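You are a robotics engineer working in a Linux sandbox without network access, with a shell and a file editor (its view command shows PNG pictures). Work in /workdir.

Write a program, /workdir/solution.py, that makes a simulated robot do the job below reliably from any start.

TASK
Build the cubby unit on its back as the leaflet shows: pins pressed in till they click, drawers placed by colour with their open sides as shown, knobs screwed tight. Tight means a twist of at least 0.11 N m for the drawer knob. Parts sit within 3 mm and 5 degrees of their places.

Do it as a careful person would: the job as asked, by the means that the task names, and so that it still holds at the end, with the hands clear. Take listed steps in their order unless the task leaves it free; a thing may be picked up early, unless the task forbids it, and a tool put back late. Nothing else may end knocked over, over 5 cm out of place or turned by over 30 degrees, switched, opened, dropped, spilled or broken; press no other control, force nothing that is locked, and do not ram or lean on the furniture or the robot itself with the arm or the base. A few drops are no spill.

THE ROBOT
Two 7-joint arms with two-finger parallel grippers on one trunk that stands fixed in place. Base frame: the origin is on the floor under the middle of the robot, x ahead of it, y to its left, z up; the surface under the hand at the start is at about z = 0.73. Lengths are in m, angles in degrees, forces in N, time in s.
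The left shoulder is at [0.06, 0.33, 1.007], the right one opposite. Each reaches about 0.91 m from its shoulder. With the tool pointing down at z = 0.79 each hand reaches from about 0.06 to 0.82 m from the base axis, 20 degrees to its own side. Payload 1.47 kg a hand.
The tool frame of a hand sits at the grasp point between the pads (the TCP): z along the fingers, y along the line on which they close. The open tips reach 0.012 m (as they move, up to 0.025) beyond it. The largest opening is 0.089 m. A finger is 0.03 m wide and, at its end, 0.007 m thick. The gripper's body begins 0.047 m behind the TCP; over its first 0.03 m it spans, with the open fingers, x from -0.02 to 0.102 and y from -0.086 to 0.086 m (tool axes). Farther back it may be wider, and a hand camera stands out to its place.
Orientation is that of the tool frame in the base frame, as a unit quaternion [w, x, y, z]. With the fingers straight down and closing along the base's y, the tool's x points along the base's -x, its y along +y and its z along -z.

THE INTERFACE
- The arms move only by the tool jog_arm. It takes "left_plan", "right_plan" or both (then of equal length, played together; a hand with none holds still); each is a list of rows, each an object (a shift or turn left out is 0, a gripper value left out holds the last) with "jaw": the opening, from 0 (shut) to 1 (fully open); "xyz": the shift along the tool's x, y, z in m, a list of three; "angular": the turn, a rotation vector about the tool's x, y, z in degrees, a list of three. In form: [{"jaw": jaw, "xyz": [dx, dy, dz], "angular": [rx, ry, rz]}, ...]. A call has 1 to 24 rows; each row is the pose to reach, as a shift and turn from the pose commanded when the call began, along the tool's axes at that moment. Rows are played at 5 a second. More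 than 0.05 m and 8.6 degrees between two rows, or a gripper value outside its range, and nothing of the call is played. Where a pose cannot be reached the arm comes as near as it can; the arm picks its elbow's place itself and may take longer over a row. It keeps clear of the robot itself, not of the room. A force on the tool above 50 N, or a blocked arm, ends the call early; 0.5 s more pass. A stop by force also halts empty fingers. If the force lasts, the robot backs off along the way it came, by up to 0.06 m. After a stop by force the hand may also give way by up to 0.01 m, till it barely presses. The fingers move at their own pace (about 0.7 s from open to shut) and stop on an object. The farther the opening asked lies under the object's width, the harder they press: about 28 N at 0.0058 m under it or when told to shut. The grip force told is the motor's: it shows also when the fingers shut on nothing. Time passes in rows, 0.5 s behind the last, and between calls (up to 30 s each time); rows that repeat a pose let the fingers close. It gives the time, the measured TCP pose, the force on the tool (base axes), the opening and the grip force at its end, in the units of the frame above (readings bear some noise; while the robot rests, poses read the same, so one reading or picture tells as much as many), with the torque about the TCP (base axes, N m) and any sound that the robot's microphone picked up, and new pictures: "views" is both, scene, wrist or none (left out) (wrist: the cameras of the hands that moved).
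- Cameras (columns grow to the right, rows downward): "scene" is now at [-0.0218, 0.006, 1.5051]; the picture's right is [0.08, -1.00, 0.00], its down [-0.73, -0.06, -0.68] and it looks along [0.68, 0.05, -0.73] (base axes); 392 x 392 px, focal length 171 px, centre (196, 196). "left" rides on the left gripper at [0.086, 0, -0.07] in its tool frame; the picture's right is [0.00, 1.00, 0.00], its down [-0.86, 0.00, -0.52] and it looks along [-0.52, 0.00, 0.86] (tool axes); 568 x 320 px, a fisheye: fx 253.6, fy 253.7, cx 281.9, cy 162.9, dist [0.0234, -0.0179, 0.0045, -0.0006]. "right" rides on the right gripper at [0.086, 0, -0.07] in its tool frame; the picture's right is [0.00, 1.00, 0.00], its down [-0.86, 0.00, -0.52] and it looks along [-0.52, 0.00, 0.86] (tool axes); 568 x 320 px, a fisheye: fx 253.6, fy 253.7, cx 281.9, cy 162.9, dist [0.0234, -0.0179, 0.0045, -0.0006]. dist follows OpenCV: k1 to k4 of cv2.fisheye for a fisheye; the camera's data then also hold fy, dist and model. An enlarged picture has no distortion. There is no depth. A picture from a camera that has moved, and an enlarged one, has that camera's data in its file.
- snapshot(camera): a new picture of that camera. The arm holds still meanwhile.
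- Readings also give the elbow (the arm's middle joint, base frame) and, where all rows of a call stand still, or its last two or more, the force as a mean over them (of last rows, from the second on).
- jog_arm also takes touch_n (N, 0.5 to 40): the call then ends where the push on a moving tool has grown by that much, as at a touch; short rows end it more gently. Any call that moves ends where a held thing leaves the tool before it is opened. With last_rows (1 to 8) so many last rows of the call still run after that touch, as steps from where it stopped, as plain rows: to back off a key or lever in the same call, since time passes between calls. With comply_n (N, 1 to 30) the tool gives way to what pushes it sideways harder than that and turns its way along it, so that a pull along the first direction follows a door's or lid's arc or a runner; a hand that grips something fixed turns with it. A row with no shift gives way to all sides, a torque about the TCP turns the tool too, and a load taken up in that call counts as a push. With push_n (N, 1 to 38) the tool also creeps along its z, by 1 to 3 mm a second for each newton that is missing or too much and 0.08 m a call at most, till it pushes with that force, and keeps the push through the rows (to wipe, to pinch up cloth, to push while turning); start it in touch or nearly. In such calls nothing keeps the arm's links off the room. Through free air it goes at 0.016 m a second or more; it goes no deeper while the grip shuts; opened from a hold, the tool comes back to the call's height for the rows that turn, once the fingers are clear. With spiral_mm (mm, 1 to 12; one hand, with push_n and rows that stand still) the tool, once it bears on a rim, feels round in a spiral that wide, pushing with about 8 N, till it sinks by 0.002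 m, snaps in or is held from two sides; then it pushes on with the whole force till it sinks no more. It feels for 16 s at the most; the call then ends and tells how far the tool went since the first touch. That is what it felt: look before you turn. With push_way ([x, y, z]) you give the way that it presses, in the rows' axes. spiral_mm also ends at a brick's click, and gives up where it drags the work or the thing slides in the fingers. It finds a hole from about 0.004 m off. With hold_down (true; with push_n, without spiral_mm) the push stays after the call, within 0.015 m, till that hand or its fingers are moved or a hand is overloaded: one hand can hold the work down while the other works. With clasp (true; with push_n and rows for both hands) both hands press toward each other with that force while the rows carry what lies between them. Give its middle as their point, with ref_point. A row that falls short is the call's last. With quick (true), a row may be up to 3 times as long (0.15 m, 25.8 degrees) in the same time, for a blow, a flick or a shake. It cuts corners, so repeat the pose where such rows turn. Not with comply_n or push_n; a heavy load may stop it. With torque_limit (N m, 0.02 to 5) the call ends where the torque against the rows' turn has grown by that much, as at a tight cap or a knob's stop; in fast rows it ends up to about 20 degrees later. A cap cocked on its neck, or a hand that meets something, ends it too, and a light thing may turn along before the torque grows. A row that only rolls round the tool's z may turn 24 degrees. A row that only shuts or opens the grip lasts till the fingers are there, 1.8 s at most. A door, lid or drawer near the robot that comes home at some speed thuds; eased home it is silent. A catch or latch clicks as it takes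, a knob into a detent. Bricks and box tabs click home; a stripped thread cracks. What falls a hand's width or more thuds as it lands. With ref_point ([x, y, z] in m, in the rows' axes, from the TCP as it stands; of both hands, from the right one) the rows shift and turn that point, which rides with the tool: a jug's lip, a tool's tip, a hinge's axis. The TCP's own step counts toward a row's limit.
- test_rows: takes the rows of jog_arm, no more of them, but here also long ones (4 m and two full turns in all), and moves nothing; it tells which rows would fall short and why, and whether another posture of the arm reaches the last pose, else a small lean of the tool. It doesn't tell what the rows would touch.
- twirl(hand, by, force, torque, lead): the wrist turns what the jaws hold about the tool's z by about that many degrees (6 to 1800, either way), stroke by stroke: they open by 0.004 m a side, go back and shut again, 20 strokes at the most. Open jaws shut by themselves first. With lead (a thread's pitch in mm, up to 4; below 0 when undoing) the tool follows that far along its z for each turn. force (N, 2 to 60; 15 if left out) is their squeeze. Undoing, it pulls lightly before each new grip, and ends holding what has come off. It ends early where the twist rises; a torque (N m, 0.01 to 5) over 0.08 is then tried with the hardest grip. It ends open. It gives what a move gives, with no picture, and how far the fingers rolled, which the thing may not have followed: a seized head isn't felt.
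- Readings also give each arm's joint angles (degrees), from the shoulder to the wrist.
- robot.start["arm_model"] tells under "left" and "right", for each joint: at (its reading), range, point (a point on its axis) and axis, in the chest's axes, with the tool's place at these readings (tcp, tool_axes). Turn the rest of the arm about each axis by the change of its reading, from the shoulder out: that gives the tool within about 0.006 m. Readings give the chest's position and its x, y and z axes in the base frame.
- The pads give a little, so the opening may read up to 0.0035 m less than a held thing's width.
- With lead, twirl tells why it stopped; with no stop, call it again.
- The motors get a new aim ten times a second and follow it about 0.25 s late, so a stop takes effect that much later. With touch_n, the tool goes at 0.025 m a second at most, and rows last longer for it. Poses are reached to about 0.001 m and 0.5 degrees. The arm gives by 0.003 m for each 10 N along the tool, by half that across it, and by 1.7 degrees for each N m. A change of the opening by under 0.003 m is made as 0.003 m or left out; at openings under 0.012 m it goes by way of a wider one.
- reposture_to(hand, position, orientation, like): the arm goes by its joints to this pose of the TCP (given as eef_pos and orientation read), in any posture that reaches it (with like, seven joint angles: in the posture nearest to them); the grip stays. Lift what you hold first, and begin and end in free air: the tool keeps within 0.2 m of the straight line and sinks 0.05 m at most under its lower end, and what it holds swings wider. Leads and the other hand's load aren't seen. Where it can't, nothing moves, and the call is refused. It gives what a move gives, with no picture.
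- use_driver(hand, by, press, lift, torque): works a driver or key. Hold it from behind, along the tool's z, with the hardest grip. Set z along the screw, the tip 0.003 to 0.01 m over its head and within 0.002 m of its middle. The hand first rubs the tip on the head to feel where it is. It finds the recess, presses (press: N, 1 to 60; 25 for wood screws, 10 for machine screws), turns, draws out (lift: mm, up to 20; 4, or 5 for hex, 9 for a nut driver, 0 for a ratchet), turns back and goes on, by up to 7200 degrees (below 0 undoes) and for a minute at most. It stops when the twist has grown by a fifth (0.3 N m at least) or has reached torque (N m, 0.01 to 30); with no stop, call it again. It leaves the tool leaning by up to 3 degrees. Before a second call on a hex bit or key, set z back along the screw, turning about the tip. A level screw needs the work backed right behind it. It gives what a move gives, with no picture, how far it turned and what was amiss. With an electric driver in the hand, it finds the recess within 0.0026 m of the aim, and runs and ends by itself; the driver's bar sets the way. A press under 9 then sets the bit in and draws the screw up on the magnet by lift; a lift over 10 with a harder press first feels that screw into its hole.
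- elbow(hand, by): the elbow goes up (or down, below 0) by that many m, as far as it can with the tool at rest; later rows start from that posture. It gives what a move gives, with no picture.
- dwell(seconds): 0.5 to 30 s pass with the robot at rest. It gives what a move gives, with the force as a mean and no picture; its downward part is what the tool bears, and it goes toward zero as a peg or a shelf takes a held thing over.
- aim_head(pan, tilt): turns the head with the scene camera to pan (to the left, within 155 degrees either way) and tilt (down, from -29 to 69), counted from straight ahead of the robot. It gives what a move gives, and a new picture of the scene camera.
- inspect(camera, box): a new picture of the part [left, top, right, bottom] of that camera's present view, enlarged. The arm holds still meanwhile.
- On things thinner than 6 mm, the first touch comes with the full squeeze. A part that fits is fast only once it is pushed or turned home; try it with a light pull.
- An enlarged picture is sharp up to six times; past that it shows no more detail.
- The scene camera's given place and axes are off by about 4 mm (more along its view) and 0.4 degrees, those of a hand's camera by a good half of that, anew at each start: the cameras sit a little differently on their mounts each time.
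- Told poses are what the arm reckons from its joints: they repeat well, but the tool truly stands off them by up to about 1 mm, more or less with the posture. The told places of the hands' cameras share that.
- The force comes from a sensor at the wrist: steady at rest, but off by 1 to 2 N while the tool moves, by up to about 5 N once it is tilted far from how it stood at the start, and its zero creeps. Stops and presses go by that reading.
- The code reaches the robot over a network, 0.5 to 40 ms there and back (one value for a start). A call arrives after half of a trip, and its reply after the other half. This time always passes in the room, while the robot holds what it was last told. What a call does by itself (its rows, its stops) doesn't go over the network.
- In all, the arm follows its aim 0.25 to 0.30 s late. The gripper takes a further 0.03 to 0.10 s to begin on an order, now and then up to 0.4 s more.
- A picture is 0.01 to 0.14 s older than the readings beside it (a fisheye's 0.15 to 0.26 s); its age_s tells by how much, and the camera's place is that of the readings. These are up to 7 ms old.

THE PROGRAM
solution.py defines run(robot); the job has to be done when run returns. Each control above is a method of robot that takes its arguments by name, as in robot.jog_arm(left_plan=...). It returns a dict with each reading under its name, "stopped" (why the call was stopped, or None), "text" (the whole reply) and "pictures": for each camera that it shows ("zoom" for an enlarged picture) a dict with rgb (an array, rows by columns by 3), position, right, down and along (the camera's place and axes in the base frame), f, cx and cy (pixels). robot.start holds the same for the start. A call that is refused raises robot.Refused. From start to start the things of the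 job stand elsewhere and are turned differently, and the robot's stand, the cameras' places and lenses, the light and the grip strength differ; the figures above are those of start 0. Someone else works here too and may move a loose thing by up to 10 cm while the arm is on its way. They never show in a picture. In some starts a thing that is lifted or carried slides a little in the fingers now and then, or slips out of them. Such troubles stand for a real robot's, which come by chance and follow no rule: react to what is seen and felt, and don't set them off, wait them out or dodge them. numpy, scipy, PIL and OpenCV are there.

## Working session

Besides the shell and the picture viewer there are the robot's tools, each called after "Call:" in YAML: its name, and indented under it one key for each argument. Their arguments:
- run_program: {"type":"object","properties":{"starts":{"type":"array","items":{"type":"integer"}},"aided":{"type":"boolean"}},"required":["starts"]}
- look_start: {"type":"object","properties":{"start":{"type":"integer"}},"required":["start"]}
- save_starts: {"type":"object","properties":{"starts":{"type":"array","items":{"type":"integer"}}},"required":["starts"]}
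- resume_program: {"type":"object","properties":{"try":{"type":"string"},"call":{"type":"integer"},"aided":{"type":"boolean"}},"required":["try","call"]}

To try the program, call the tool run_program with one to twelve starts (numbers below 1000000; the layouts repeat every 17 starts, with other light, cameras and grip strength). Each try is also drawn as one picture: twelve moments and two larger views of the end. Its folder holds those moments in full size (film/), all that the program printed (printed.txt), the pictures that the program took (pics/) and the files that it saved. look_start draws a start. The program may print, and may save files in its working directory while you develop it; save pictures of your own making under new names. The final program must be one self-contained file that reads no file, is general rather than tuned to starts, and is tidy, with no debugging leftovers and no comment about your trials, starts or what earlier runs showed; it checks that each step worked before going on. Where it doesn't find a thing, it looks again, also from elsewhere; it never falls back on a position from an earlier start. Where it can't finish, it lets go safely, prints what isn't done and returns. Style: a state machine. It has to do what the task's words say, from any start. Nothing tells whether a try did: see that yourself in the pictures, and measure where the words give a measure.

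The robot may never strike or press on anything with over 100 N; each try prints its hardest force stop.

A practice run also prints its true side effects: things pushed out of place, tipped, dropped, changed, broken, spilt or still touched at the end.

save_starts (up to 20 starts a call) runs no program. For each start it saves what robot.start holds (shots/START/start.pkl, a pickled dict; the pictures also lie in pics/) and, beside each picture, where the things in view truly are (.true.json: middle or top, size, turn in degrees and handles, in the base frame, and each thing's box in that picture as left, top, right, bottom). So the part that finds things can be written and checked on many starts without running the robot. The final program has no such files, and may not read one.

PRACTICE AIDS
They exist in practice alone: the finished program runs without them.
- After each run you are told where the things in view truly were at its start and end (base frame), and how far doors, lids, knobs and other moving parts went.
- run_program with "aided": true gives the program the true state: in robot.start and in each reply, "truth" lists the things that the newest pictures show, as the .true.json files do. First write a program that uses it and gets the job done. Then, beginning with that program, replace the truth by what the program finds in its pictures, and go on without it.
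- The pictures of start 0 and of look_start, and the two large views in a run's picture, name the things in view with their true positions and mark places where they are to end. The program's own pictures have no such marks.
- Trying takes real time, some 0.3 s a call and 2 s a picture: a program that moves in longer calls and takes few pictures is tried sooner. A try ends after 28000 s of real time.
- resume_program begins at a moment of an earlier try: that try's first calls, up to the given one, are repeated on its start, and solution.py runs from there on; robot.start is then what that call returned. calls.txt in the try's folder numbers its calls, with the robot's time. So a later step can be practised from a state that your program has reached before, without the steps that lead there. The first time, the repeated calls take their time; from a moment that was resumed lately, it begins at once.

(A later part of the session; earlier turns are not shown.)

```bash
cd /workdir; cat parts/40_world.py parts/45_plan.py
```

```text
# ---------------------------------------------------------------- what is where

# How a part goes in: the heights over its place at which it first meets the unit, at which it is surely
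# on its way and from which it may be let go, the force that counts as a touch, and the hand's greatest lean.
Fit = namedtuple('Fit', 'entry engaged rises force lean')
FITS = {SIDE: Fit(0.008, 0.0055, (0,), 12, 50), SHELF: Fit(0.07, 0.012, (0,), 12, 50),
        DIVIDER: Fit(0.078, 0.0055, (0,), 10, 50), PIN: Fit(0.036, 0.026, (0.014,), 7, 62),
        KNOB: Fit(0.009, 0.0078, (0,), 4, 1),
        **{shape: Fit(0.07, 0.03, (0.002, 0.008, 0.014, 0.022), 8, 35) for shape in DRAWERS.values()}}
UNIT_SLACK = np.array([0.004, 0.004, 0.00003, 0.01, 0.01, 0.5])
VIEW_SLACK = np.array([0.004, 0.004, 0.002, 0.3, 0.3, 0.5])
CELLS = [(-0.032, -0.2 / 3), (0.032, -0.2 / 3), (0.032, 0), (0.032, 0.2 / 3)]
GROUND = Solids.of((-0.6, 0.6, -0.9, 0.9, -0.1, TABLE_LEVEL), (-0.23, 0.138, -0.45, 0.45, -0.1, MAT_LEVEL))
FURNITURE = GROUND + Solids.of((-0.099, 0.099, -0.05, 0.05, MAT_LEVEL, -0.002),
                               (-0.04, 0.04, -0.136, 0.136, MAT_LEVEL, -0.002))


class Part:
    """A thing that was found, with its pose and the ways in which that pose may be off."""

    def __init__(self, shape, pose, slack):
        self.shape, self.pose, self.slack = shape, pose, slack
        self.votes = np.zeros(4)

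    @property
    def solids(self):
        return self.shape.solids.at(self.pose)

    @property
    def middle(self):
        return apply(self.pose, self.shape.middle)

    def orient(self, views, solids):
        """Settles what the outline leaves open: a drawer's open side, or the spin of a round part."""
        if self.shape.is_round:
            tilted = abs(self.pose[2, 2]) < 0.999
            self.pose = frame(self.pose[:3, 3], np.cross(Z, self.pose[:3, 2]) if tilted else Y, self.pose[:3, 2])
        elif self.shape in DRAWERS.values():
            turned = [self.pose @ turn(Z, 90 * k) for k in range(4)]
            votes = np.array([openness(pose, views, solids) for pose in turned])
            if votes.any():
                votes += [4 * match(self.shape, pose, views, solids) for pose in turned] + 0.8 * np.tanh(self.votes / 2)
                self.pose, self.votes = turned[votes.argmax()], np.roll(votes - votes.max(), -votes.argmax())


class Step:
    """One place on the unit, or on the part of an earlier step, and the part that has been put there."""

    def __init__(self, shape, place, on=None):
        self.shape, self.fit, self.place, self.on = shape, FITS[shape], place, on
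        self.part, self.tried, self.fast = None, False, False

    @property
    def target(self):
        if self.on is None or self.on.part is None:
            return self.place
        seats = apply(self.on.part.pose, self.on.shape.seats)
        return shift(*seats[norm(seats - self.place[:3, 3], axis=1).argmin(), :2], self.place[2, 3])

    def rise(self, part):
        """How high a part stands over this place; infinite if it is not lined up with it."""
        offset = inv(self.target) @ part.pose
        skew = (angle_between(offset[:3, 2], Z) / 2 if self.shape.is_round
                else min(norm(rotvec(offset @ symmetry)) for symmetry in self.shape.symmetry))
        lined_up = part.shape is self.shape and norm(offset[:2, 3]) < 0.0035 and skew < 4.5
        return abs(offset[2, 3]) if lined_up else np.inf

    @property
    def done(self):
        return self.part is not None and self.fast and self.rise(self.part) < 0.0028


def leaflet_steps(origin, colours):
    """The leaflet's steps in their order, for a back panel at this pose and these colours of the cells."""
    def place(x, y, z, degrees=0):
        return origin @ shift(x, y, z) @ turn(Z, degrees)

    sides = [Step(SIDE, place(0, y, HEIGHT)) for y in (-0.1, 0.1)]
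    shelves = {x: Step(SHELF, place(x, 0, HEIGHT, 90)) for x in (0.064, 0, -0.064)}
    pins = [Step(PIN, place(x, y, HEIGHT + 0.012), shelves[x]) for x in (0.064, -0.064) for y in (0.1, -0.1)]
    dividers = [Step(DIVIDER, place(x, y / 3, HEIGHT)) for x, y in ((0.032, -0.1), (0.032, 0.1), (-0.032, -0.1))]
    drawers = [Step(DRAWERS[colour], place(*cell, 0.08, -90)) for colour, cell in zip(colours, CELLS)]
    knobs = [Step(KNOB, place(*cell, 0.08 + KNOB_LENGTH), on) for cell, on in zip(CELLS, drawers)]
    return [*sides, *shelves.values(), *pins, *dividers, *drawers, *knobs]


class World:
    """What is known of the table: the unit's frame, the fixtures, the parts and the steps."""

    def __init__(self, origin):
        self.origin, self.props = origin, []
        self.colours, self.parts, self.steps = [], [], []

    def levels(self, point):
        """The heights on which things may rest at this point."""
        over_panel = (abs(apply(inv(self.origin), point)[:2]) < PANEL.size[:2] / 2).all()
        return self.origin[2, 3] + np.array([-TENON, 0, HEIGHT] if over_panel else [TABLE_LEVEL, MAT_LEVEL])

    def solids(self, *without):
        return sum([(FURNITURE + PANEL.solids).at(self.origin), *self.props,
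                    *(part.solids for part in self.parts if part not in without)])

    def obstacles(self, *without):
        """The solids, and while things are missing, the layer over the table in which they may be."""
        unknown = [Solids.of((-0.3, 0.3, -0.6, 0.6, 0, 0.085)).at(self.origin)] * bool(self.missing())
        return sum([self.solids(*without), *unknown])

    def loose(self, shape):
        placed = [step.part for step in self.steps]
        return [part for part in self.parts if part.shape is shape and part not in placed]

    def in_the_way(self, part):
        """Whether a loose part lies over the back panel."""
        return part.solids.gaps(np.eye(4)[None], PANEL.solids.at(self.origin), -0.2 * Z)[0] < 0

    def free_spots(self, part, count=3):
        """Spots on the mat with room for a part, the handiest first."""
        grid = np.array([self.origin @ shift(x, y, MAT_LEVEL) for x in np.arange(-0.18, 0.1, 0.02)
                         for y in np.arange(-0.4, 0.41, 0.02)])
        radius = max(part.shape.size) / 2 if max(part.shape.size) < 0.1 else 0.05
        room = Solids.rod(radius, 0.05, 0.2).gaps(grid, self.solids(part)[len(GROUND):], -0.048 * Z, horizon=0.05)
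        order = np.argsort(norm(grid[:, :2, 3] - (0.45, 0), axis=1) - 6 * room)
        spots = []
        for spot in grid[order][room[order] > 0.008]:
            if len(spots) < count and all(apart(spot, other) > 0.12 for other in spots):
                spots.append(spot)
        return spots

    def missing(self):
        """The shapes of which fewer are known than there must be."""
        wanted = Counter([PIN_BLOCK, *(step.shape for step in self.steps)])
        return wanted - Counter(part.shape for part in self.parts)

    def forget(self, part):
        self.parts = [other for other in self.parts if other is not part]
        self.sort_out()

    def sort_out(self):
        """Finds which part stands in the place of each step."""
        for step in self.steps:
            part = next((part for part in self.parts if step.rise(part) < step.fit.engaged), None)
            step.part, step.fast = part, step.fast and part is not None

    def add_racks(self):
        """Each board that stands on the mat is flanked by the two blocks of its rack."""
        for part in self.parts:
            if part.shape.size[1] == BOARD and part.pose[2, 2] > 0.99:
                foot = part.solids.bottom() - part.pose[2, 3]
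                self.props.append(Solids.of(*((-0.015, 0.015, side * 0.0065, side * 0.0185, foot, foot + 0.02)
                                              for side in (-1, 1))).at(part.pose))

    def confirm(self, part, views, axes=None, least=0.3):
        """Corrects a part's pose as far as the pictures call for it; false if they do not show it there."""
        solids = self.solids(part)
        pose, score = locate(part.shape, part.pose, views, solids, part.slack, axes)
        if score >= least:
            part.pose = pose
            part.orient(views, solids)
        return score >= least

    def align(self, views):
        """Takes the unit to stand where the first picture shows it, and brings the other pictures in line."""
        placed = [step.part for step in self.steps if step.done]
        boards = [(PANEL, np.eye(4))] + [(part.shape, inv(self.origin) @ part.pose) for part in placed
                                         if not part.shape.is_round]
        whole = Shape('unit', PANEL.size, sum(shape.body.at(pose) for shape, pose in boards),
                      sum(shape.marks.at(pose) for shape, pose in boards))
        others = sum([GROUND.at(self.origin), *(part.solids for part in self.parts if part not in placed)])
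        motion = locate(whole, self.origin, views[:1], others, UNIT_SLACK)[0] @ inv(self.origin)
        self.origin = motion @ self.origin
        for step in self.steps:
            step.place = motion @ step.place
        for part in placed:
            part.pose = motion @ part.pose
        for view in views[1:]:
            seen = locate(whole, self.origin, [view], others, VIEW_SLACK)[0]
            view.move(self.origin @ inv(seen))

    def update(self, views, centre, reach, least):
        """Checks the parts round a point against the pictures, and finds those that are missing."""
        settled = [step.part for step in self.steps if step.done]
        for part in [part for part in self.parts if norm((part.middle - centre)[:2]) < reach]:
            stays = part in settled and match(part.shape, part.pose, views, self.solids(part), trust=0.65) > 0.27
            if not stays and not self.confirm(part, views):
                self.forget(part)
        known, low = len(self.parts), np.array([*centre[:2] - reach, self.origin[2, 3] + TABLE_LEVEL])
        rough = list(guesses(self.missing(), views, low, low + [2 * reach, 2 * reach, 0.17]))
        for is_round in (False, True):
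            for step in self.steps:
                if step.tried and step.part is None and step.shape.is_round == is_round:
                    self.consider(Part(step.shape, step.target, sliding(step.shape) / 3), views,
                                  least * (0.8 if is_round else 1.2))
            solids = self.solids()
            found = [Part(shape, *settle(shape, pose, views, solids, self.levels(pose[:3, 3]))) for shape, pose in rough
                     if shape.is_round == is_round and self.has_room(shape, pose, 0.007)
                     and match(shape, pose, views, solids) > 0.6 * least]
            found.sort(key=lambda part: -match(part.shape, part.pose, views, solids) - 0.02 * part.pose[2, 2])
            for part in found:
                self.consider(part, views, least)
        for part in self.parts[known:]:
            part.orient(views, self.solids(part))
        self.sort_out()

    def has_room(self, shape, pose, overlap):
        bodies = sum([PANEL.body.at(self.origin), *(part.shape.body.at(part.pose) for part in self.parts)])
        return min(shape.body.at(pose).gap(bodies), shape.solids.at(pose).gap(GROUND.at(self.origin))) > -overlap

    def consider(self, part, views, least):
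        """Takes a guess for a missing part if it has room, rests on something and shows well."""
        solids = self.solids()
        if (part.shape in self.missing() and self.has_room(part.shape, part.pose, 0.004)
                and part.solids.gap(solids) < 0.004 and sum(view.shows(part.middle) for view in views) > 1
                and match(part.shape, part.pose, views, solids) > least):
            self.parts.append(part)


# ---------------------------------------------------------------- planning

BITE = 0.0045
SPREAD, LET_GO = 0.014, 0.007
STANDOFF = 0.075
DIRECT_ENOUGH = 9
Grasps = namedtuple('Grasps', 'tool width cost')
Leg = namedtuple('Leg', 'cost kind goal grasp')


@cache
def grasps_of(shape):
    """The ways to hold a shape: the tool's poses in its frame, the widths and what each costs."""
    rows = []
    for grip in shape.grips:
        axes = [spin[:3, :3] @ grip.axis for spin in shape.symmetry] if shape.is_round else [grip.axis, -grip.axis]
        tools = np.array([frame(grip.point, axis, Y if axis[2] else -Z) @ turn(Y, tilt)
                          @ shift(aside, 0, BITE - tip_length(grip.width))
                          for axis in axes for tilt in range(0, 360, 15) for aside in (0, -0.01, 0.01)])
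        clear = (HAND + fingers(grip.width + 0.004)).gaps(tools, shape.solids) > 0.0015
        rows += [(tool, grip.width, grip.cost + 1.5 * (k % 3 > 0)) for k, tool in enumerate(tools) if clear[k]]
    return Grasps(*map(np.array, zip(*rows)))


def crowding(gaps):
    return np.where(gaps < 0.0005, np.inf, 2.5 * (1 - gaps / 0.012) ** 2)


def strains(arms, shape, poses, solids, spread=SPREAD, lean=62):
    """What it costs to take or to leave a part: by arm, by pose of the part and by grasp."""
    grasps = grasps_of(shape)
    tools = np.array(poses)[:, None] @ grasps.tool
    costs = np.array([np.maximum(arm.effort(tools), arm.effort(raised(tools, 0.1))) for arm in arms])
    costs[:, angle_between(-Z, tools[..., :3, 2]) > lean] = np.inf
    for width in set(grasps.width):
        hand = HAND + fingers(width, width + spread)
        which = np.isfinite(costs).any(0) & (grasps.width == width)
        gaps = hand.gaps(tools[which], solids, -STANDOFF * tools[which][:, :3, 2])
        gaps[gaps > 0] = np.minimum(gaps[gaps > 0], hand.gaps(tools[which][gaps > 0], solids, 0.1 * Z))
        costs[:, which] += crowding(gaps)
    return costs


class Routes:
    """For each arm and grasp, the cheapest next leg of a held part's way to the place of a step.

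    A leg goes to the place itself, to a free spot on the mat for a new grasp, or to the other hand.
    """

    def __init__(self, arms, world, step, part):
        self.arms, self.world, self.part, self.shape = arms, world, part, part.shape
        self.grasps, self.solids = grasps_of(part.shape), world.solids(part)
        self.legs = [[Leg(np.inf, None, None, None)] * len(self.grasps.cost) for _ in arms]
        rises, goals = zip(*((rise, raised(step.target @ symmetry, rise))
                             for symmetry in self.shape.symmetry for rise in step.fit.rises))
        costs = strains(arms, self.shape, goals, self.solids, LET_GO, step.fit.lean)
        self.offer(State.FIT, goals, costs + 60 * np.array(rises)[:, None])

    def costs(self):
        return np.array([[leg.cost for leg in legs] for legs in self.legs])

    def offer(self, kind, goals, costs):
        """Takes over those goals that are cheaper than what is known; costs are by arm, goal and grasp."""
        for a, n in zip(*np.nonzero(costs.min(1) < self.costs())):
            self.legs[a][n] = Leg(costs[a, :, n].min(), kind, goals[costs[a, :, n].argmin()], None)

    def rests(self):
        """Poses in which the part may be set down: upright, or lying if it is not upright now."""
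        upright = self.part.pose[2, 2] > 0.85
        attitudes = [np.eye(4)] * (self.shape is not PIN)
        if self.shape is PIN or not upright:
            attitudes += ([turn(Y, 83)] if self.shape.is_round
                          else [turn(X, 90), turn(X, -90)] if self.shape.size[1] == BOARD
                          else [turn(Y, 90) @ turn(Z, degrees) for degrees in (0, 90, 180, 270)])
        poses = [spot @ turn(Z, degrees) @ attitude @ shift(-self.shape.middle)
                 for spot in self.world.free_spots(self.part) for attitude in attitudes
                 for degrees in range(0, 360, 45 if attitude[2, 2] < 1 else 30)]
        mat = self.world.origin[2, 3] + MAT_LEVEL
        poses = np.array([raised(pose, mat - self.shape.solids.at(pose).bottom()) for pose in poses])
        return poses[self.shape.solids.gaps(poses, self.solids[len(GROUND):]) > 0.006] if len(poses) else poses

    def allow_rests(self):
        rests = self.rests()
        if len(rests):
            costs = strains(self.arms, self.shape, rests, self.solids)
            for _ in range(3):
                onward = (costs + self.grasps.cost + self.costs()[:, None]).min((0, 2))
                self.offer(State.SET_DOWN, rests, costs + onward[:, None] + 6)

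    def allow_handover(self, wanted):
        """Adds handovers in the air for the grasps that cost least by wanted."""
        poses = np.array([shift(0.45, 0, 1.08) @ turn(Z, a) @ turn(Y, b) @ turn(Z, c) @ shift(-self.shape.middle)
                          for a in range(0, 360, 30) for b in range(0, 181, 30) for c in range(0, 360, 30)])
        onward, (tools, widths, _) = self.costs() + self.grasps.cost, self.grasps

        def efforts(arm, which):
            hands = poses[:, None] @ tools[which]
            return np.where(arm.outward * arm.wrist(hands)[..., 1] > 0.12, arm.effort(hands), np.inf)

        for a, (giver, taker) in enumerate(itertools.permutations(self.arms)):
            takes = np.argsort(onward[1 - a])[:150]
            takes = takes[widths[takes] == widths[takes[0]]]
            hand, taking = HAND + fingers(widths[takes[0]], widths[takes[0]] + SPREAD), efforts(taker, takes)
            for n in np.argsort(wanted[a])[:min(60, np.isfinite(wanted[a]).sum())]:
                giving = (HAND + fingers(widths[n], widths[n] + LET_GO)).at(tools[n])
                gaps = hand.gaps(tools[takes], giving, -STANDOFF * tools[takes, :3, 2])
                costs = (efforts(giver, [n]) + taking) / 2 + onward[1 - a, takes] + 3 * crowding(gaps - 0.003) + 8
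                h, m = np.unravel_index(costs.argmin(), costs.shape)
                if costs[h, m] < self.legs[a][n].cost:
                    self.legs[a][n] = Leg(costs[h, m], State.HAND_OVER, poses[h], takes[m])

    def best(self, entry):
        """The cheapest total, arm and grasp, given what it costs to come to hold the part each way."""
        if (entry + self.costs()).min() > DIRECT_ENOUGH:
            self.allow_rests()
        if (entry + self.costs()).min() > 2.5 * DIRECT_ENOUGH and not self.shape.is_round:
            self.allow_handover(entry)
        totals = entry + self.costs()
        return totals.min(), *np.unravel_index(totals.argmin(), totals.shape)
```

```bash
cd /workdir; sed -n 1,300p parts/50_job.py
```

```text
# ---------------------------------------------------------------- the job

class State(Enum):
    FIND_KIT = auto()
    READ_LEAFLET = auto()
    CALIBRATE = auto()
    SURVEY = auto()
    CHOOSE = auto()
    PICK = auto()
    ROUTE = auto()
    SET_DOWN = auto()
    HAND_OVER = auto()
    FIT = auto()
    FASTEN = auto()
    CHECK = auto()
    RECOVER = auto()
    REVIEW = auto()
    FINISH = auto()
    DONE = auto()


AREAS = [(-0.13, -0.29), (0.09, -0.29), (-0.03, 0.29), (-0.1, 0), (-0.14, -0.4), (-0.16, -0.2), (0.13, -0.44),
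         (0.13, 0), (0.13, 0.3), (-0.17, 0.3), (0, 0.5), (0, -0.58)]
AREA_REACH = 0.16
PATIENCE = 8
KNOB_PITCH, KNOB_TORQUE = 1.0, 0.16
PRESS_FORCES = (28, 36)
HOVER = 0.03
IN_HAND = np.array([0.005, 0.002, 0.005, 0.5, 6, 0.5])
PECKS = 0.0012 * np.array([(0, 0, 0), (0, 0, 0), (1, 0, 0), (-1, 0, 0), (0, 1, 0), (0, -1, 0),
                           (1.3, 1.3, 0), (-1.3, -1.3, 0), (1.3, -1.3, 0), (-1.3, 1.3, 0)])
Hold = namedtuple('Hold', 'arm part grasp')


class Job:
    """The state machine. Each state is the method of the same name, and gives the next state."""

    def __init__(self, robot):
        self.rig = Rig(robot)
        self.eyes = Eyes(self.rig)
        self.world = self.step = self.hold = self.routes = self.leg = self.hint = self.watcher = self.trouble = None
        self.arm = self.rig.arms[0]
        self.holding = False
        self.troubles = Counter()
        self.vain_surveys = 0

    def run(self):
        state = State.FIND_KIT
        while state is not State.DONE:
            try:
                state = getattr(self, state.name.lower())()
            except Trouble as trouble:
                print(f'{state.name}: {trouble}')
                self.trouble = trouble
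                self.troubles[self.step] += 1
                state = State.RECOVER if self.troubles[self.step] < PATIENCE else State.FINISH

    # ------------------------------------------------------------ getting about

    def park(self, arm):
        home = shift(0.3, 0.5 * arm.outward, 1.08) @ turn(Z, 180 + 35 * arm.outward) @ FINGERS_DOWN
        if apart(arm.aim, home) > 0.01:
            self.go(arm, home, FULL_OPENING)

    def travel(self, arm, goal, opening=None, onward=()):
        """Takes one hand to the goal, with the other out of its way."""
        self.watcher = None
        self.park(self.rig.other(arm))
        self.arm = arm
        self.go(arm, goal, opening, onward)

    def go(self, arm, goal, opening=None, onward=()):
        """Takes a hand and its load up, over everything and down to the goal, from where it is to go onward."""
        laden = self.holding and self.hold.arm is arm
        body = HAND + fingers(min(arm.opening, opening or 1), max(arm.opening, opening or 0))
        if laden:
            body += self.hold.part.solids.at(inv(self.hold.part.pose @ self.hold.grasp))

        def way(height):
            return [raised(pose, max(0, height - pose[2, 3])) for pose in (arm.aim, goal)]

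        height = min(arm.aim[2, 3], goal[2, 3])
        while self.world and height < 1.15:
            first, last = way(height)
            across = np.array([first, *arm.path([first, last])[len(arm.path([first])):]])
            if body.gaps(across, self.world.obstacles(laden and self.hold.part), horizon=0.02).min() > 0.016:
                break
            height += 0.015
        if arm.wound_up and not laden or arm.shortfall([*way(height), goal, *onward]) is not None:
            arm.play(arm.path(way(height + 0.06)[:1]))
            for pose in way(height + 0.06):
                with suppress(Trouble):
                    arm.reposture(pose)
                missed = arm.shortfall([*way(height), goal, *onward])
                if missed is None:
                    break
            else:
                arm.mishaps.append(min([goal, *onward], key=lambda pose: apart(pose, missed, lever=0.15)))
                raise OutOfReach(f'the {arm.side} arm cannot get there')
        first, last = way(height)
        if apart(first, arm.aim) > 0.001 and opening is not None:
            arm.move(first)
        corners = [pose for pose, end in ((first, arm.aim), (last, goal)) if apart(pose, end) > 0.001]
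        arm.move(*corners, goal, opening=opening, settle=1)

    def descend(self, arm, tool, free):
        """Goes along the fingers to a pose, by feel over the last stretch."""
        arm.move(tool @ shift(0, 0, -free))
        if arm.feel(tool, 10)['stopped'] and norm(arm.pose[:3, 3] - tool[:3, 3]) > 0.003:
            arm.mishaps.append(tool)
            raise Trouble('the fingers met something on their way')

    def withdraw(self, arm, opening=None):
        """Lets go, and backs away along the fingers."""
        self.holding = False
        if opening:
            arm.jaws(opening)
        arm.move(arm.aim @ shift(0, 0, -STANDOFF), settle=1)

    # ------------------------------------------------------------ looking

    def viewpoints(self, arm, point, azimuths, slants, distances, *more_solids):
        """The poses from which a hand may look at a point, and what each costs."""
        choices = np.array(list(itertools.product(azimuths, slants, distances)))
        poses = np.array([viewpoint(point, *choice) for choice in choices])
        solids = sum([self.world.obstacles(), *more_solids])
        gaps = (HAND + fingers(FULL_OPENING)).gaps(poses, solids, horizon=0.04)
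        return poses, (arm.effort(poses) + crowding(gaps - 0.028) + abs(choices[:, 1] - slants[0]) / 12
                       + 10 * abs(choices[:, 2] - distances[0]))

    def views_of(self, arm, point, radius, rolls):
        """Pictures of a point from several sides with one hand; sides that it does not get to are left out."""
        views = []
        for roll in rolls:
            poses, costs = self.viewpoints(arm, point, [bearing(point - arm.shoulder) + roll],
                                           range(30, -41, -10), (0.32, 0.27))
            if np.isfinite(costs.min()):
                with suppress(OutOfReach):
                    self.travel(arm, poses[costs.argmin()], FULL_OPENING)
                    views.append(self.eyes.picture(arm, point, radius))
        return views

    def watch(self):
        """Brings the free hand to where it sees the held part from aside, face on and from the robot's side."""
        arm, part, grasp = self.hold
        watcher, pose = self.rig.other(arm), arm.pose @ inv(grasp)
        middle, points = apply(pose, part.shape.middle), apply(pose, part.shape.sketch.point)
        for _ in range(2):
            poses, costs = self.viewpoints(watcher, middle - 0.03 * Z, range(0, 360, 15), (60, 50, 40),
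                                           (0.3, 0.36, 0.42), arm.solids)
            eyes = (poses @ [*CAMERA, 1])[:, :3]
            sights = unit((middle - eyes) * [1, 1, 0])
            costs += (6 * (1 - abs(sights @ arm.pose[:3, 1])) + [6 * arm.solids.hide(eye, points).mean() for eye in eyes]
                      + (part.shape in DRAWERS.values()) * 12 * np.maximum(0, 0.6 - sights[:, 0]))
            costs[watcher.outward * (eyes - middle)[:, 1] < 0.15] = np.inf
            if np.isfinite(costs.min()):
                with suppress(OutOfReach):
                    self.go(watcher, poses[costs.argmin()], FULL_OPENING)
                    self.watcher = watcher
                    return

    def look_round(self, centre, least):
        """Brings the knowledge of one area up to date from the nearer hand and from the head."""
        arm = min(self.rig.arms, key=lambda arm: norm(arm.shoulder - centre))
        rolls = np.array([-110, 0, 110]) * arm.outward + (0, 25, -25)[self.vain_surveys % 3]
        views = self.views_of(arm, centre, 0.21, rolls)
        self.park(arm)
        views.append(self.eyes.picture(None, centre, 0.21))
        if len(views) > 1:
            self.world.update(views, centre, AREA_REACH, least)

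    def close_look(self, part, *arms):
        """Pictures of a part from where these hands are, or from the head for None."""
        radius = 0.6 * norm(np.subtract(*part.solids[:1].bounds())) + 0.03
        return [self.eyes.picture(arm, part.middle, radius) for arm in arms]

    def look_at_place(self, part):
        """Pictures of a part over the unit from the hand and from aside, in line with the unit as the hand sees it."""
        point = (part.middle + self.step.target[:3, 3]) / 2
        radius = max(0.6 * norm(part.shape.size) + 0.03, 0.09)
        views = [self.eyes.picture(arm, point, radius) for arm in (self.arm, self.watcher)]
        self.world.align(views)
        return views

    def check_hold(self):
        """Makes sure that the part is still held."""
        arm, part, grasp = self.hold
        if not self.grips():
            raise Trouble(f'the {part.shape.name} is no longer held')
        part.pose, part.slack = arm.pose @ inv(grasp), IN_HAND

    def measure_hold(self, views):
        """Finds how the part sits in the fingers."""
        arm, part, _ = self.hold
        self.world.confirm(part, views, axes=arm.pose, least=0)
        self.hold = Hold(arm, part, inv(part.pose) @ arm.pose)

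    def nearest_grasp(self):
        return apart(self.hold.grasp, grasps_of(self.hold.part.shape).tool).argmin()

    @property
    def width(self):
        return grasps_of(self.hold.part.shape).width[self.nearest_grasp()]

    def grips(self):
        return abs(self.hold.arm.opening - self.width) < 0.0045

    # ------------------------------------------------------------ states

    def find_kit(self):
        """Finds the back panel from the head."""
        for arm in self.rig.arms:
            self.park(arm)
        if self.troubles[None]:
            self.eyes.turn_head((0, 25, -25)[self.troubles[None] % 3])
        level = TABLE_HEIGHT - TABLE_LEVEL
        view = self.eyes.picture(None, np.array([0.55, 0, level]), 0.36)
        view.camera.estimate(view)
        spots = np.array([shift(x, y, level) for x in np.arange(0.3, 0.8, 0.012) for y in np.arange(-0.3, 0.3, 0.012)])
        poses = np.concatenate([spots @ turn(Z, degrees) for degrees in range(-40, 41, 8)])
        origin = climb(PANEL, poses, [view], 2 * sliding(PANEL))[0]
        self.world = World(origin)
        if match(PANEL, origin, [view], FURNITURE.at(origin)) < 0.45 - 0.03 * self.troubles[None]:
            raise Trouble('the back panel is not in sight')
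        view.camera.balance([view], origin)
        return State.READ_LEAFLET

    def read_leaflet(self):
        """Finds the leaflet on its stand, and reads the drawers' colours from its view from above."""
        world = self.world
        views = [self.eyes.picture(None, apply(world.origin, (0.26, 0.02, 0.1)), 0.36)]
        sloped = turn(Y, -60) @ shift(LEAFLET.size[0] / 2, 0, 0)
        poses = np.array([world.origin @ shift(x, y, TABLE_LEVEL + 0.003) @ turn(Z, degrees) @ sloped
                          for x in np.arange(0.14, 0.27, 0.012) for y in np.arange(-0.15, 0.2, 0.012)
                          for degrees in range(-24, 25, 3)])
        slack, solids = 2.5 * sliding(LEAFLET), FURNITURE.at(world.origin)
        pose = refine(LEAFLET, climb(LEAFLET, poses, views, slack)[0], views, solids, slack,
                      reaches=(0.008, 0.005, 0.003, 0.002))
        squares = np.array([[(-0.103 + 0.39 * x + dx, -0.101 + 0.39 * y + dy, 0) for dx in (-0.007, 0.007)
                             for dy in (-0.007, 0.007)] for x, y in CELLS])
        shown = {colour: views[0].colour_at(views[0].project(apply(pose, squares)), COLOURS.index(colour))[0].mean(1)
                 for colour in DRAWERS}
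        colours = [max(DRAWERS, key=lambda colour: shown[colour][k]) for k in range(len(CELLS))]
        if len(set(colours)) < len(CELLS):
            raise Trouble('the leaflet cannot be read')
        world.props = [Solids.of((-0.1485, 0.1485, -0.212, 0.212, -0.15, 0.001)).at(pose)]
        world.colours = colours
        return State.CALIBRATE

    def calibrate(self):
        """Fits the back panel and the three cameras to each other."""
        world, origin = self.world, self.world.origin
        overview, views = self.eyes.picture(None, origin[:3, 3], 0.17), []
        for arm in self.rig.arms:
            views += self.views_of(arm, origin[:3, 3], 0.19, arm.outward * np.array([-115, -10, 90]))
            for roll in arm.outward * np.array([120, 0, -120]):
                with suppress(OutOfReach):
                    self.travel(arm, shift(origin[:3, 3] + 0.06 * Z) @ turn(Z, arm.outreach(origin) + roll + 180)
                                @ FINGERS_DOWN)
                    views.append(self.eyes.picture(arm, origin[:3, 3], 0.1))
            self.eyes.cameras[arm.side].balance(views, origin)
        nearer = locate(PANEL, origin, views, FURNITURE.at(origin), 3 * sliding(PANEL))[0]
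        overview.camera.mount = inv(overview.told) @ nearer @ inv(origin) @ overview.pose
        views.append(overview)
        world.origin = refine(PANEL, nearer, views, FURNITURE.at(nearer), sliding(PANEL) * [7, 7, 1, 1, 1, 3],
                              cameras=list(self.eyes.cameras.values()),
                              reaches=(0.008, 0.005, 0.003, 0.002, 0.001, 0.001))
        for camera in self.eyes.cameras.values():
            camera.balance(views, world.origin)
            own = [view for view in views if view.camera is camera]
            if match(PANEL, world.origin, own, FURNITURE.at(world.origin)) < 0.35:
                raise Trouble('a camera does not show the back panel where the others do')
        world.steps = leaflet_steps(world.origin, world.colours)
        return State.SURVEY

    def survey(self):
        """Looks for what is missing: at first for everything, later for the part that is needed."""
        world, first = self.world, not self.world.parts
        areas = [apply(world.origin, (x, y, 0.02)) for x, y in AREAS]
        if self.hint is not None:
            areas = [np.array([*self.hint[:2], areas[0][2]]), *sorted(areas, key=lambda area: norm(area - self.hint))]
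        self.hint = None
        for centre in areas:
            self.look_round(centre, least=max(0.35 - 0.03 * self.vain_surveys, 0.28))
            if not world.missing() or self.step and self.step.shape not in world.missing():
                self.vain_surveys = 0
                break
        else:
            self.vain_surveys += 1
        if first:
            world.add_racks()
        return State.CHOOSE

    def choose(self):
        """Takes up the first step that is not done, and plans a part's way for it."""
        self.step = step = next((step for step in self.world.steps if not step.done), None)
        if step is None:
            return State.REVIEW
```

```bash
cd /workdir; sed -n 300,600p parts/50_job.py
```

```text
            return State.REVIEW
        if step.part:
            return State.FASTEN
        arms, options = self.rig.arms, []
        loose = self.world.loose(step.shape)
        entries = {part: strains(arms, part.shape, [part.pose], self.world.solids(part))[:, 0]
                   + grasps_of(part.shape).cost for part in list(filter(self.world.in_the_way, loose)) or loose}
        for part in sorted(entries, key=lambda part: entries[part].min()):
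            if not options or min(options)[0] > DIRECT_ENOUGH + 2:
                routes = Routes(arms, self.world, step, part)
                options.append((*routes.best(entries[part]), len(options), routes))
        if not options or min(options)[0] == np.inf:
            self.hint = next((part.middle for part in entries), None)
            self.hold = None
            raise Trouble(f'there is no {step.shape.name} that a hand can take')
        _, a, n, _, self.routes = min(options)
        self.hold = Hold(arms[a], self.routes.part, self.routes.grasps.tool[n])
        return State.PICK

    def pick(self):
        """Looks at the part from just over it, takes it and lifts it."""
        (arm, part, grasp), width = self.hold, self.width
        tool = part.pose @ grasp
        release = self.routes.legs[self.rig.arms.index(arm)][self.nearest_grasp()].goal @ grasp
        self.travel(arm, tool @ shift(0, 0, -STANDOFF), width + SPREAD,
                    onward=[tool, raised(tool, 0.15), raised(release, 0.1), release])
        planned = part.pose
        if not self.world.confirm(part, self.close_look(part, arm)):
            raise Trouble(f'the {part.shape.name} is not where it was')
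        if part.shape.is_round:
            part.pose = frame(part.pose[:3, 3], planned[:3, 1], part.pose[:3, 2])
        if apart(part.pose, planned) > 0.01:
            return State.CHOOSE
        tool = part.pose @ grasp
        arm.move(tool @ shift(0, 0, -STANDOFF + 0.02))
        self.descend(arm, tool, free=0.04)
        arm.jaws(0)
        self.holding = self.grips()
        if not self.holding:
            arm.mishaps.append(tool)
            raise Trouble(f'the fingers missed the {part.shape.name}')
        if arm.feel(raised(arm.aim, 0.012), 8)['stopped']:
            self.holding = False
            raise Trouble(f'the {part.shape.name} did not come free')
        arm.move(raised(arm.aim, 0.075), settle=1)
        return State.ROUTE

    def route(self):
        """Finds the held part's next leg."""
        self.check_hold()
        a, n = self.rig.arms.index(self.hold.arm), self.nearest_grasp()
        if self.routes is None or self.routes.legs[a][n].cost > 3 * DIRECT_ENOUGH:
            self.routes = Routes(self.rig.arms, self.world, self.step, self.hold.part)
            entry = np.full_like(self.routes.costs(), np.inf)
            entry[a, n] = 0
            self.routes.best(entry)
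        self.leg, self.routes = self.routes.legs[a][n], None
        if self.leg.kind is None:
            raise Trouble(f'there is no way on for the {self.hold.part.shape.name}')
        return self.leg.kind

    def carry(self, height):
        """Brings the held part to a height over the goal of its leg."""
        tool = self.leg.goal @ self.hold.grasp
        self.travel(self.hold.arm, raised(tool, height), onward=[tool])
        self.check_hold()

    def line_up(self, goal):
        """Sets the held part squarely at a pose nearby, and tells how far aside or askew it was."""
        arm, part, grasp = self.hold
        if part.shape.is_round:
            goal = frame(goal[:3, 3], part.pose[:3, 1], goal[:3, 2])
        error = apart(raised(part.pose, goal[2, 3] - part.pose[2, 3]), goal)
        if error > 0.04:
            raise Trouble(f'the {part.shape.name} is held otherwise than planned')
        arm.move(goal @ grasp, settle=1)
        self.check_hold()
        return error

    def set_down(self):
        """Sets the part on the mat, for a better grasp."""
        arm, part, _ = self.hold
        self.carry(HOVER)
        self.measure_hold(self.close_look(part, arm, None))
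        self.line_up(raised(self.leg.goal, 0.012))
        arm.feel(raised(arm.aim, -0.018), 4, step=0.003)
        part.pose = arm.pose @ inv(self.hold.grasp)
        self.withdraw(arm, self.width + SPREAD)
        level = levelled(part.shape, part.pose, self.world.levels(part.middle))
        if level is None:
            self.world.forget(part)
            self.hint = part.middle
            return State.SURVEY
        part.pose, part.slack = level, sliding(part.shape)
        part.orient([], None)
        return State.CHOOSE

    def hand_over(self):
        """Passes the part to the other hand in the air."""
        giver, part, _ = self.hold
        taker, grasps, width = self.rig.other(giver), grasps_of(part.shape), self.width
        self.carry(0)
        self.measure_hold(self.close_look(part, giver, None))
        tool = part.pose @ grasps.tool[self.leg.grasp]
        self.go(taker, tool @ shift(0, 0, -STANDOFF - 0.02), grasps.width[self.leg.grasp] + SPREAD, onward=[tool])
        self.world.confirm(part, self.close_look(part, taker, giver), axes=giver.pose)
        self.descend(taker, part.pose @ grasps.tool[self.leg.grasp], free=0.05)
        taker.jaws(0)
        if abs(taker.opening - grasps.width[self.leg.grasp]) > 0.0045:
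            taker.jaws(grasps.width[self.leg.grasp] + SPREAD)
            taker.move(taker.aim @ shift(0, 0, -STANDOFF))
            raise Trouble('the other hand missed the part')
        self.hold, self.arm = Hold(taker, part, grasps.tool[self.leg.grasp]), taker
        giver.jaws(min(FULL_OPENING, width + SPREAD))
        giver.move(giver.aim @ shift(0, 0, -STANDOFF))
        return State.ROUTE

    def fit(self):
        """Lowers the part into its place by feel; where it meets a rim, it is aimed and set on anew."""
        (arm, part, _), step = self.hold, self.step
        release = inv(step.target) @ self.leg.goal
        depth = step.fit.entry + 0.006 - release[2, 3]
        self.carry(depth - 0.006 + HOVER)
        self.watch()
        for offset in PECKS:
            self.take_aim(raised(release, depth), offset)
            step.tried, start = True, arm.aim
            arm.feel(raised(start, -depth - 0.002 * (release[2, 3] < 0.001)), step.fit.force, step=0.003)
            self.check_hold()
            left_over = part.pose[2, 3] - step.target[2, 3]
            if left_over < step.fit.engaged:
                break
            if arm.feel(start, 20)['stopped']:
                raise Trouble(f'the {part.shape.name} is stuck')
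            self.check_hold()
        else:
            raise Trouble(f'the {part.shape.name} does not go in')
        step.part, step.fast = part, not part.shape.is_round and left_over < release[2, 3] + 0.002
        if part.shape is not KNOB:
            self.withdraw(arm, self.width + LET_GO)
        if not step.fast:
            return State.FASTEN
        part.pose = step.target
        return State.CHECK

    def take_aim(self, over, offset):
        """Lines the held part up over its place, and looks again as long as that takes much."""
        step = self.step
        for _ in range(3):
            views = self.look_at_place(self.hold.part)
            self.measure_hold(views)
            if step.on:
                step.on.part.slack = sliding(step.on.shape) / 2
                self.world.confirm(step.on.part, views)
            if self.line_up(shift(offset) @ step.target @ over) < 0.005:
                break

    def fasten(self):
        """Screws a knob tight, or presses any other part home; a pin has to click."""
        step, part = self.step, self.step.part
        if part.shape is KNOB:
            self.screw(step, part)
        else:
            self.press_home(step, part)
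        step.fast, part.pose = True, step.target
        return State.CHECK

    def from_above(self, part, tools, opening):
        """The arm and the pose among these that are handiest for working on a part."""
        room = crowding((HAND + fingers(opening)).gaps(tools, self.world.solids(part), 0.1 * Z))
        costs = np.array([np.maximum(arm.effort(tools), arm.effort(raised(tools, STANDOFF))) + room
                          + 5 * apart(tools, arm.aim) for arm in self.rig.arms])
        if costs.min() == np.inf:
            raise Trouble(f'no hand gets at the {part.shape.name}')
        a, k = np.unravel_index(costs.argmin(), costs.shape)
        return self.rig.arms[a], tools[k]

    def press_home(self, step, part):
        top = step.target[:3, 3] + (0.009 if part.shape in DRAWERS.values() else 0) * Z
        tools = np.array([shift(top + tip_length(0) * Z) @ turn(Z, degrees) @ FINGERS_DOWN
                          for degrees in range(0, 360, 10)])
        arm, tool = self.from_above(part, tools, 0)
        self.travel(arm, raised(tool, step.fit.engaged + 0.012), 0, onward=[tool])
        for force in PRESS_FORCES:
            reply = arm.feel(raised(tool, -0.016), force, step=0.003)
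            home = abs(arm.pose[2, 3] - tool[2, 3]) < (0.004 if 'snap' in reply['text'] else 0.002)
            arm.move(raised(tool, arm.pose[2, 3] - tool[2, 3] + 0.015))
            if home:
                break
        arm.move(raised(tool, STANDOFF), opening=FULL_OPENING, settle=1)
        if not home:
            raise Trouble(f'the {part.shape.name} did not go home')

    def screw(self, step, part):
        """Starts the thread with the grip that brought the knob, and goes on with deep and centred ones."""
        arm, opening = self.arm, KNOB_WIDTH + SPREAD
        centre = (part.pose if not self.holding else step.target)[:2, 3]
        deep = shift(*centre, step.target[2, 3] - 0.015 + tip_length(KNOB_WIDTH))
        if self.holding:
            self.holding, tool = False, frame(deep[:3, 3], arm.aim[:3, 1], -Z)
            arm.twirl(by=360, lead=KNOB_PITCH)
        else:
            arm, tool = self.from_above(part, deep @ np.array(KNOB.symmetry) @ FINGERS_DOWN, opening)
            self.travel(arm, raised(tool, 0.04), opening, onward=[tool])
        for _ in range(6):
            self.descend(arm, tool, free=max(arm.aim[2, 3] - tool[2, 3], 0))
            reply = arm.twirl(by=720, lead=KNOB_PITCH, torque=KNOB_TORQUE)
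            if reply['stopped']:
                break
        self.withdraw(arm, opening)
        if 'torque asked for' not in (reply['stopped'] or ''):
            raise Trouble(f'the knob did not get tight: {reply["stopped"]}')

    def check(self):
        """Looks whether the part has come to its place."""
        step, part = self.step, self.step.part
        views = self.look_at_place(part)
        part.slack = anyhow(part.shape) / 2
        if not self.world.confirm(part, views, least=0.25) or not step.done:
            raise Trouble(f'the {part.shape.name} does not show in its place')
        part.pose = step.target
        return State.CHOOSE

    def recover(self):
        """Gets the hand clear after a trouble, and goes on from what is left."""
        arm, self.routes = self.arm, None
        if self.holding and self.grips():
            arm.feel(raised(arm.aim, np.clip(self.world.origin[2, 3] + 0.15 - arm.aim[2, 3], 0.002, 0.09)), 25)
            return State.ROUTE
        self.holding = False
        if self.world and arm.aim[2, 3] < self.world.origin[2, 3] + 0.13:
            arm.jaws(min(arm.opening + LET_GO, FULL_OPENING))
            arm.play(arm.path([arm.aim @ shift(0, 0, -0.05)], step=0.02))
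        if not self.world or not self.world.steps:
            return State.FIND_KIT
        if isinstance(self.trouble, OutOfReach):
            return State.CHOOSE
        part = self.step and (self.step.part or self.hold and self.hold.part)
        if part:
            self.hint = arm.pose[:3, 3] if arm.pose[2, 3] < 1 else part.middle
            if part is not self.step.part:
                self.world.forget(part)
        self.hold = None
        return State.SURVEY

    def review(self):
        """Looks the whole unit over from several sides."""
        self.look_round(apply(self.world.origin, (0, 0, 0.06)), least=0.36)
        if not all(step.done for step in self.world.steps):
            self.hold = None
            raise Trouble('the unit is not as the leaflet shows')
        return State.FINISH

    def put_away(self):
        """Lowers the held part onto a free spot of the mat, or else where it is."""
        arm, part, grasp = self.hold
        for spot in self.world.free_spots(part, count=1):
            with suppress(Trouble):
                self.travel(arm, shift((spot - arm.aim @ inv(grasp))[:3, 3] * [1, 1, 0]) @ arm.aim)
        arm.feel(raised(arm.aim, -0.35), 4)
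        self.withdraw(arm, self.width + LET_GO)

    def finish(self):
        """Lets go of what is held, takes the hands away and tells what is not done."""
        try:
            if self.holding:
                self.put_away()
            for arm in self.rig.arms:
                self.park(arm)
        except Trouble as trouble:
            print(f'The hands could not be parked: {trouble}')
        steps = self.world.steps if self.world else []
        undone = [step.shape.name for step in steps if not step.done] if steps else ['everything']
        print(f'Not done: {", ".join(undone)}.' if undone else 'The cubby unit is built.')
        return State.DONE


def run(robot):
    Job(robot).run()
```

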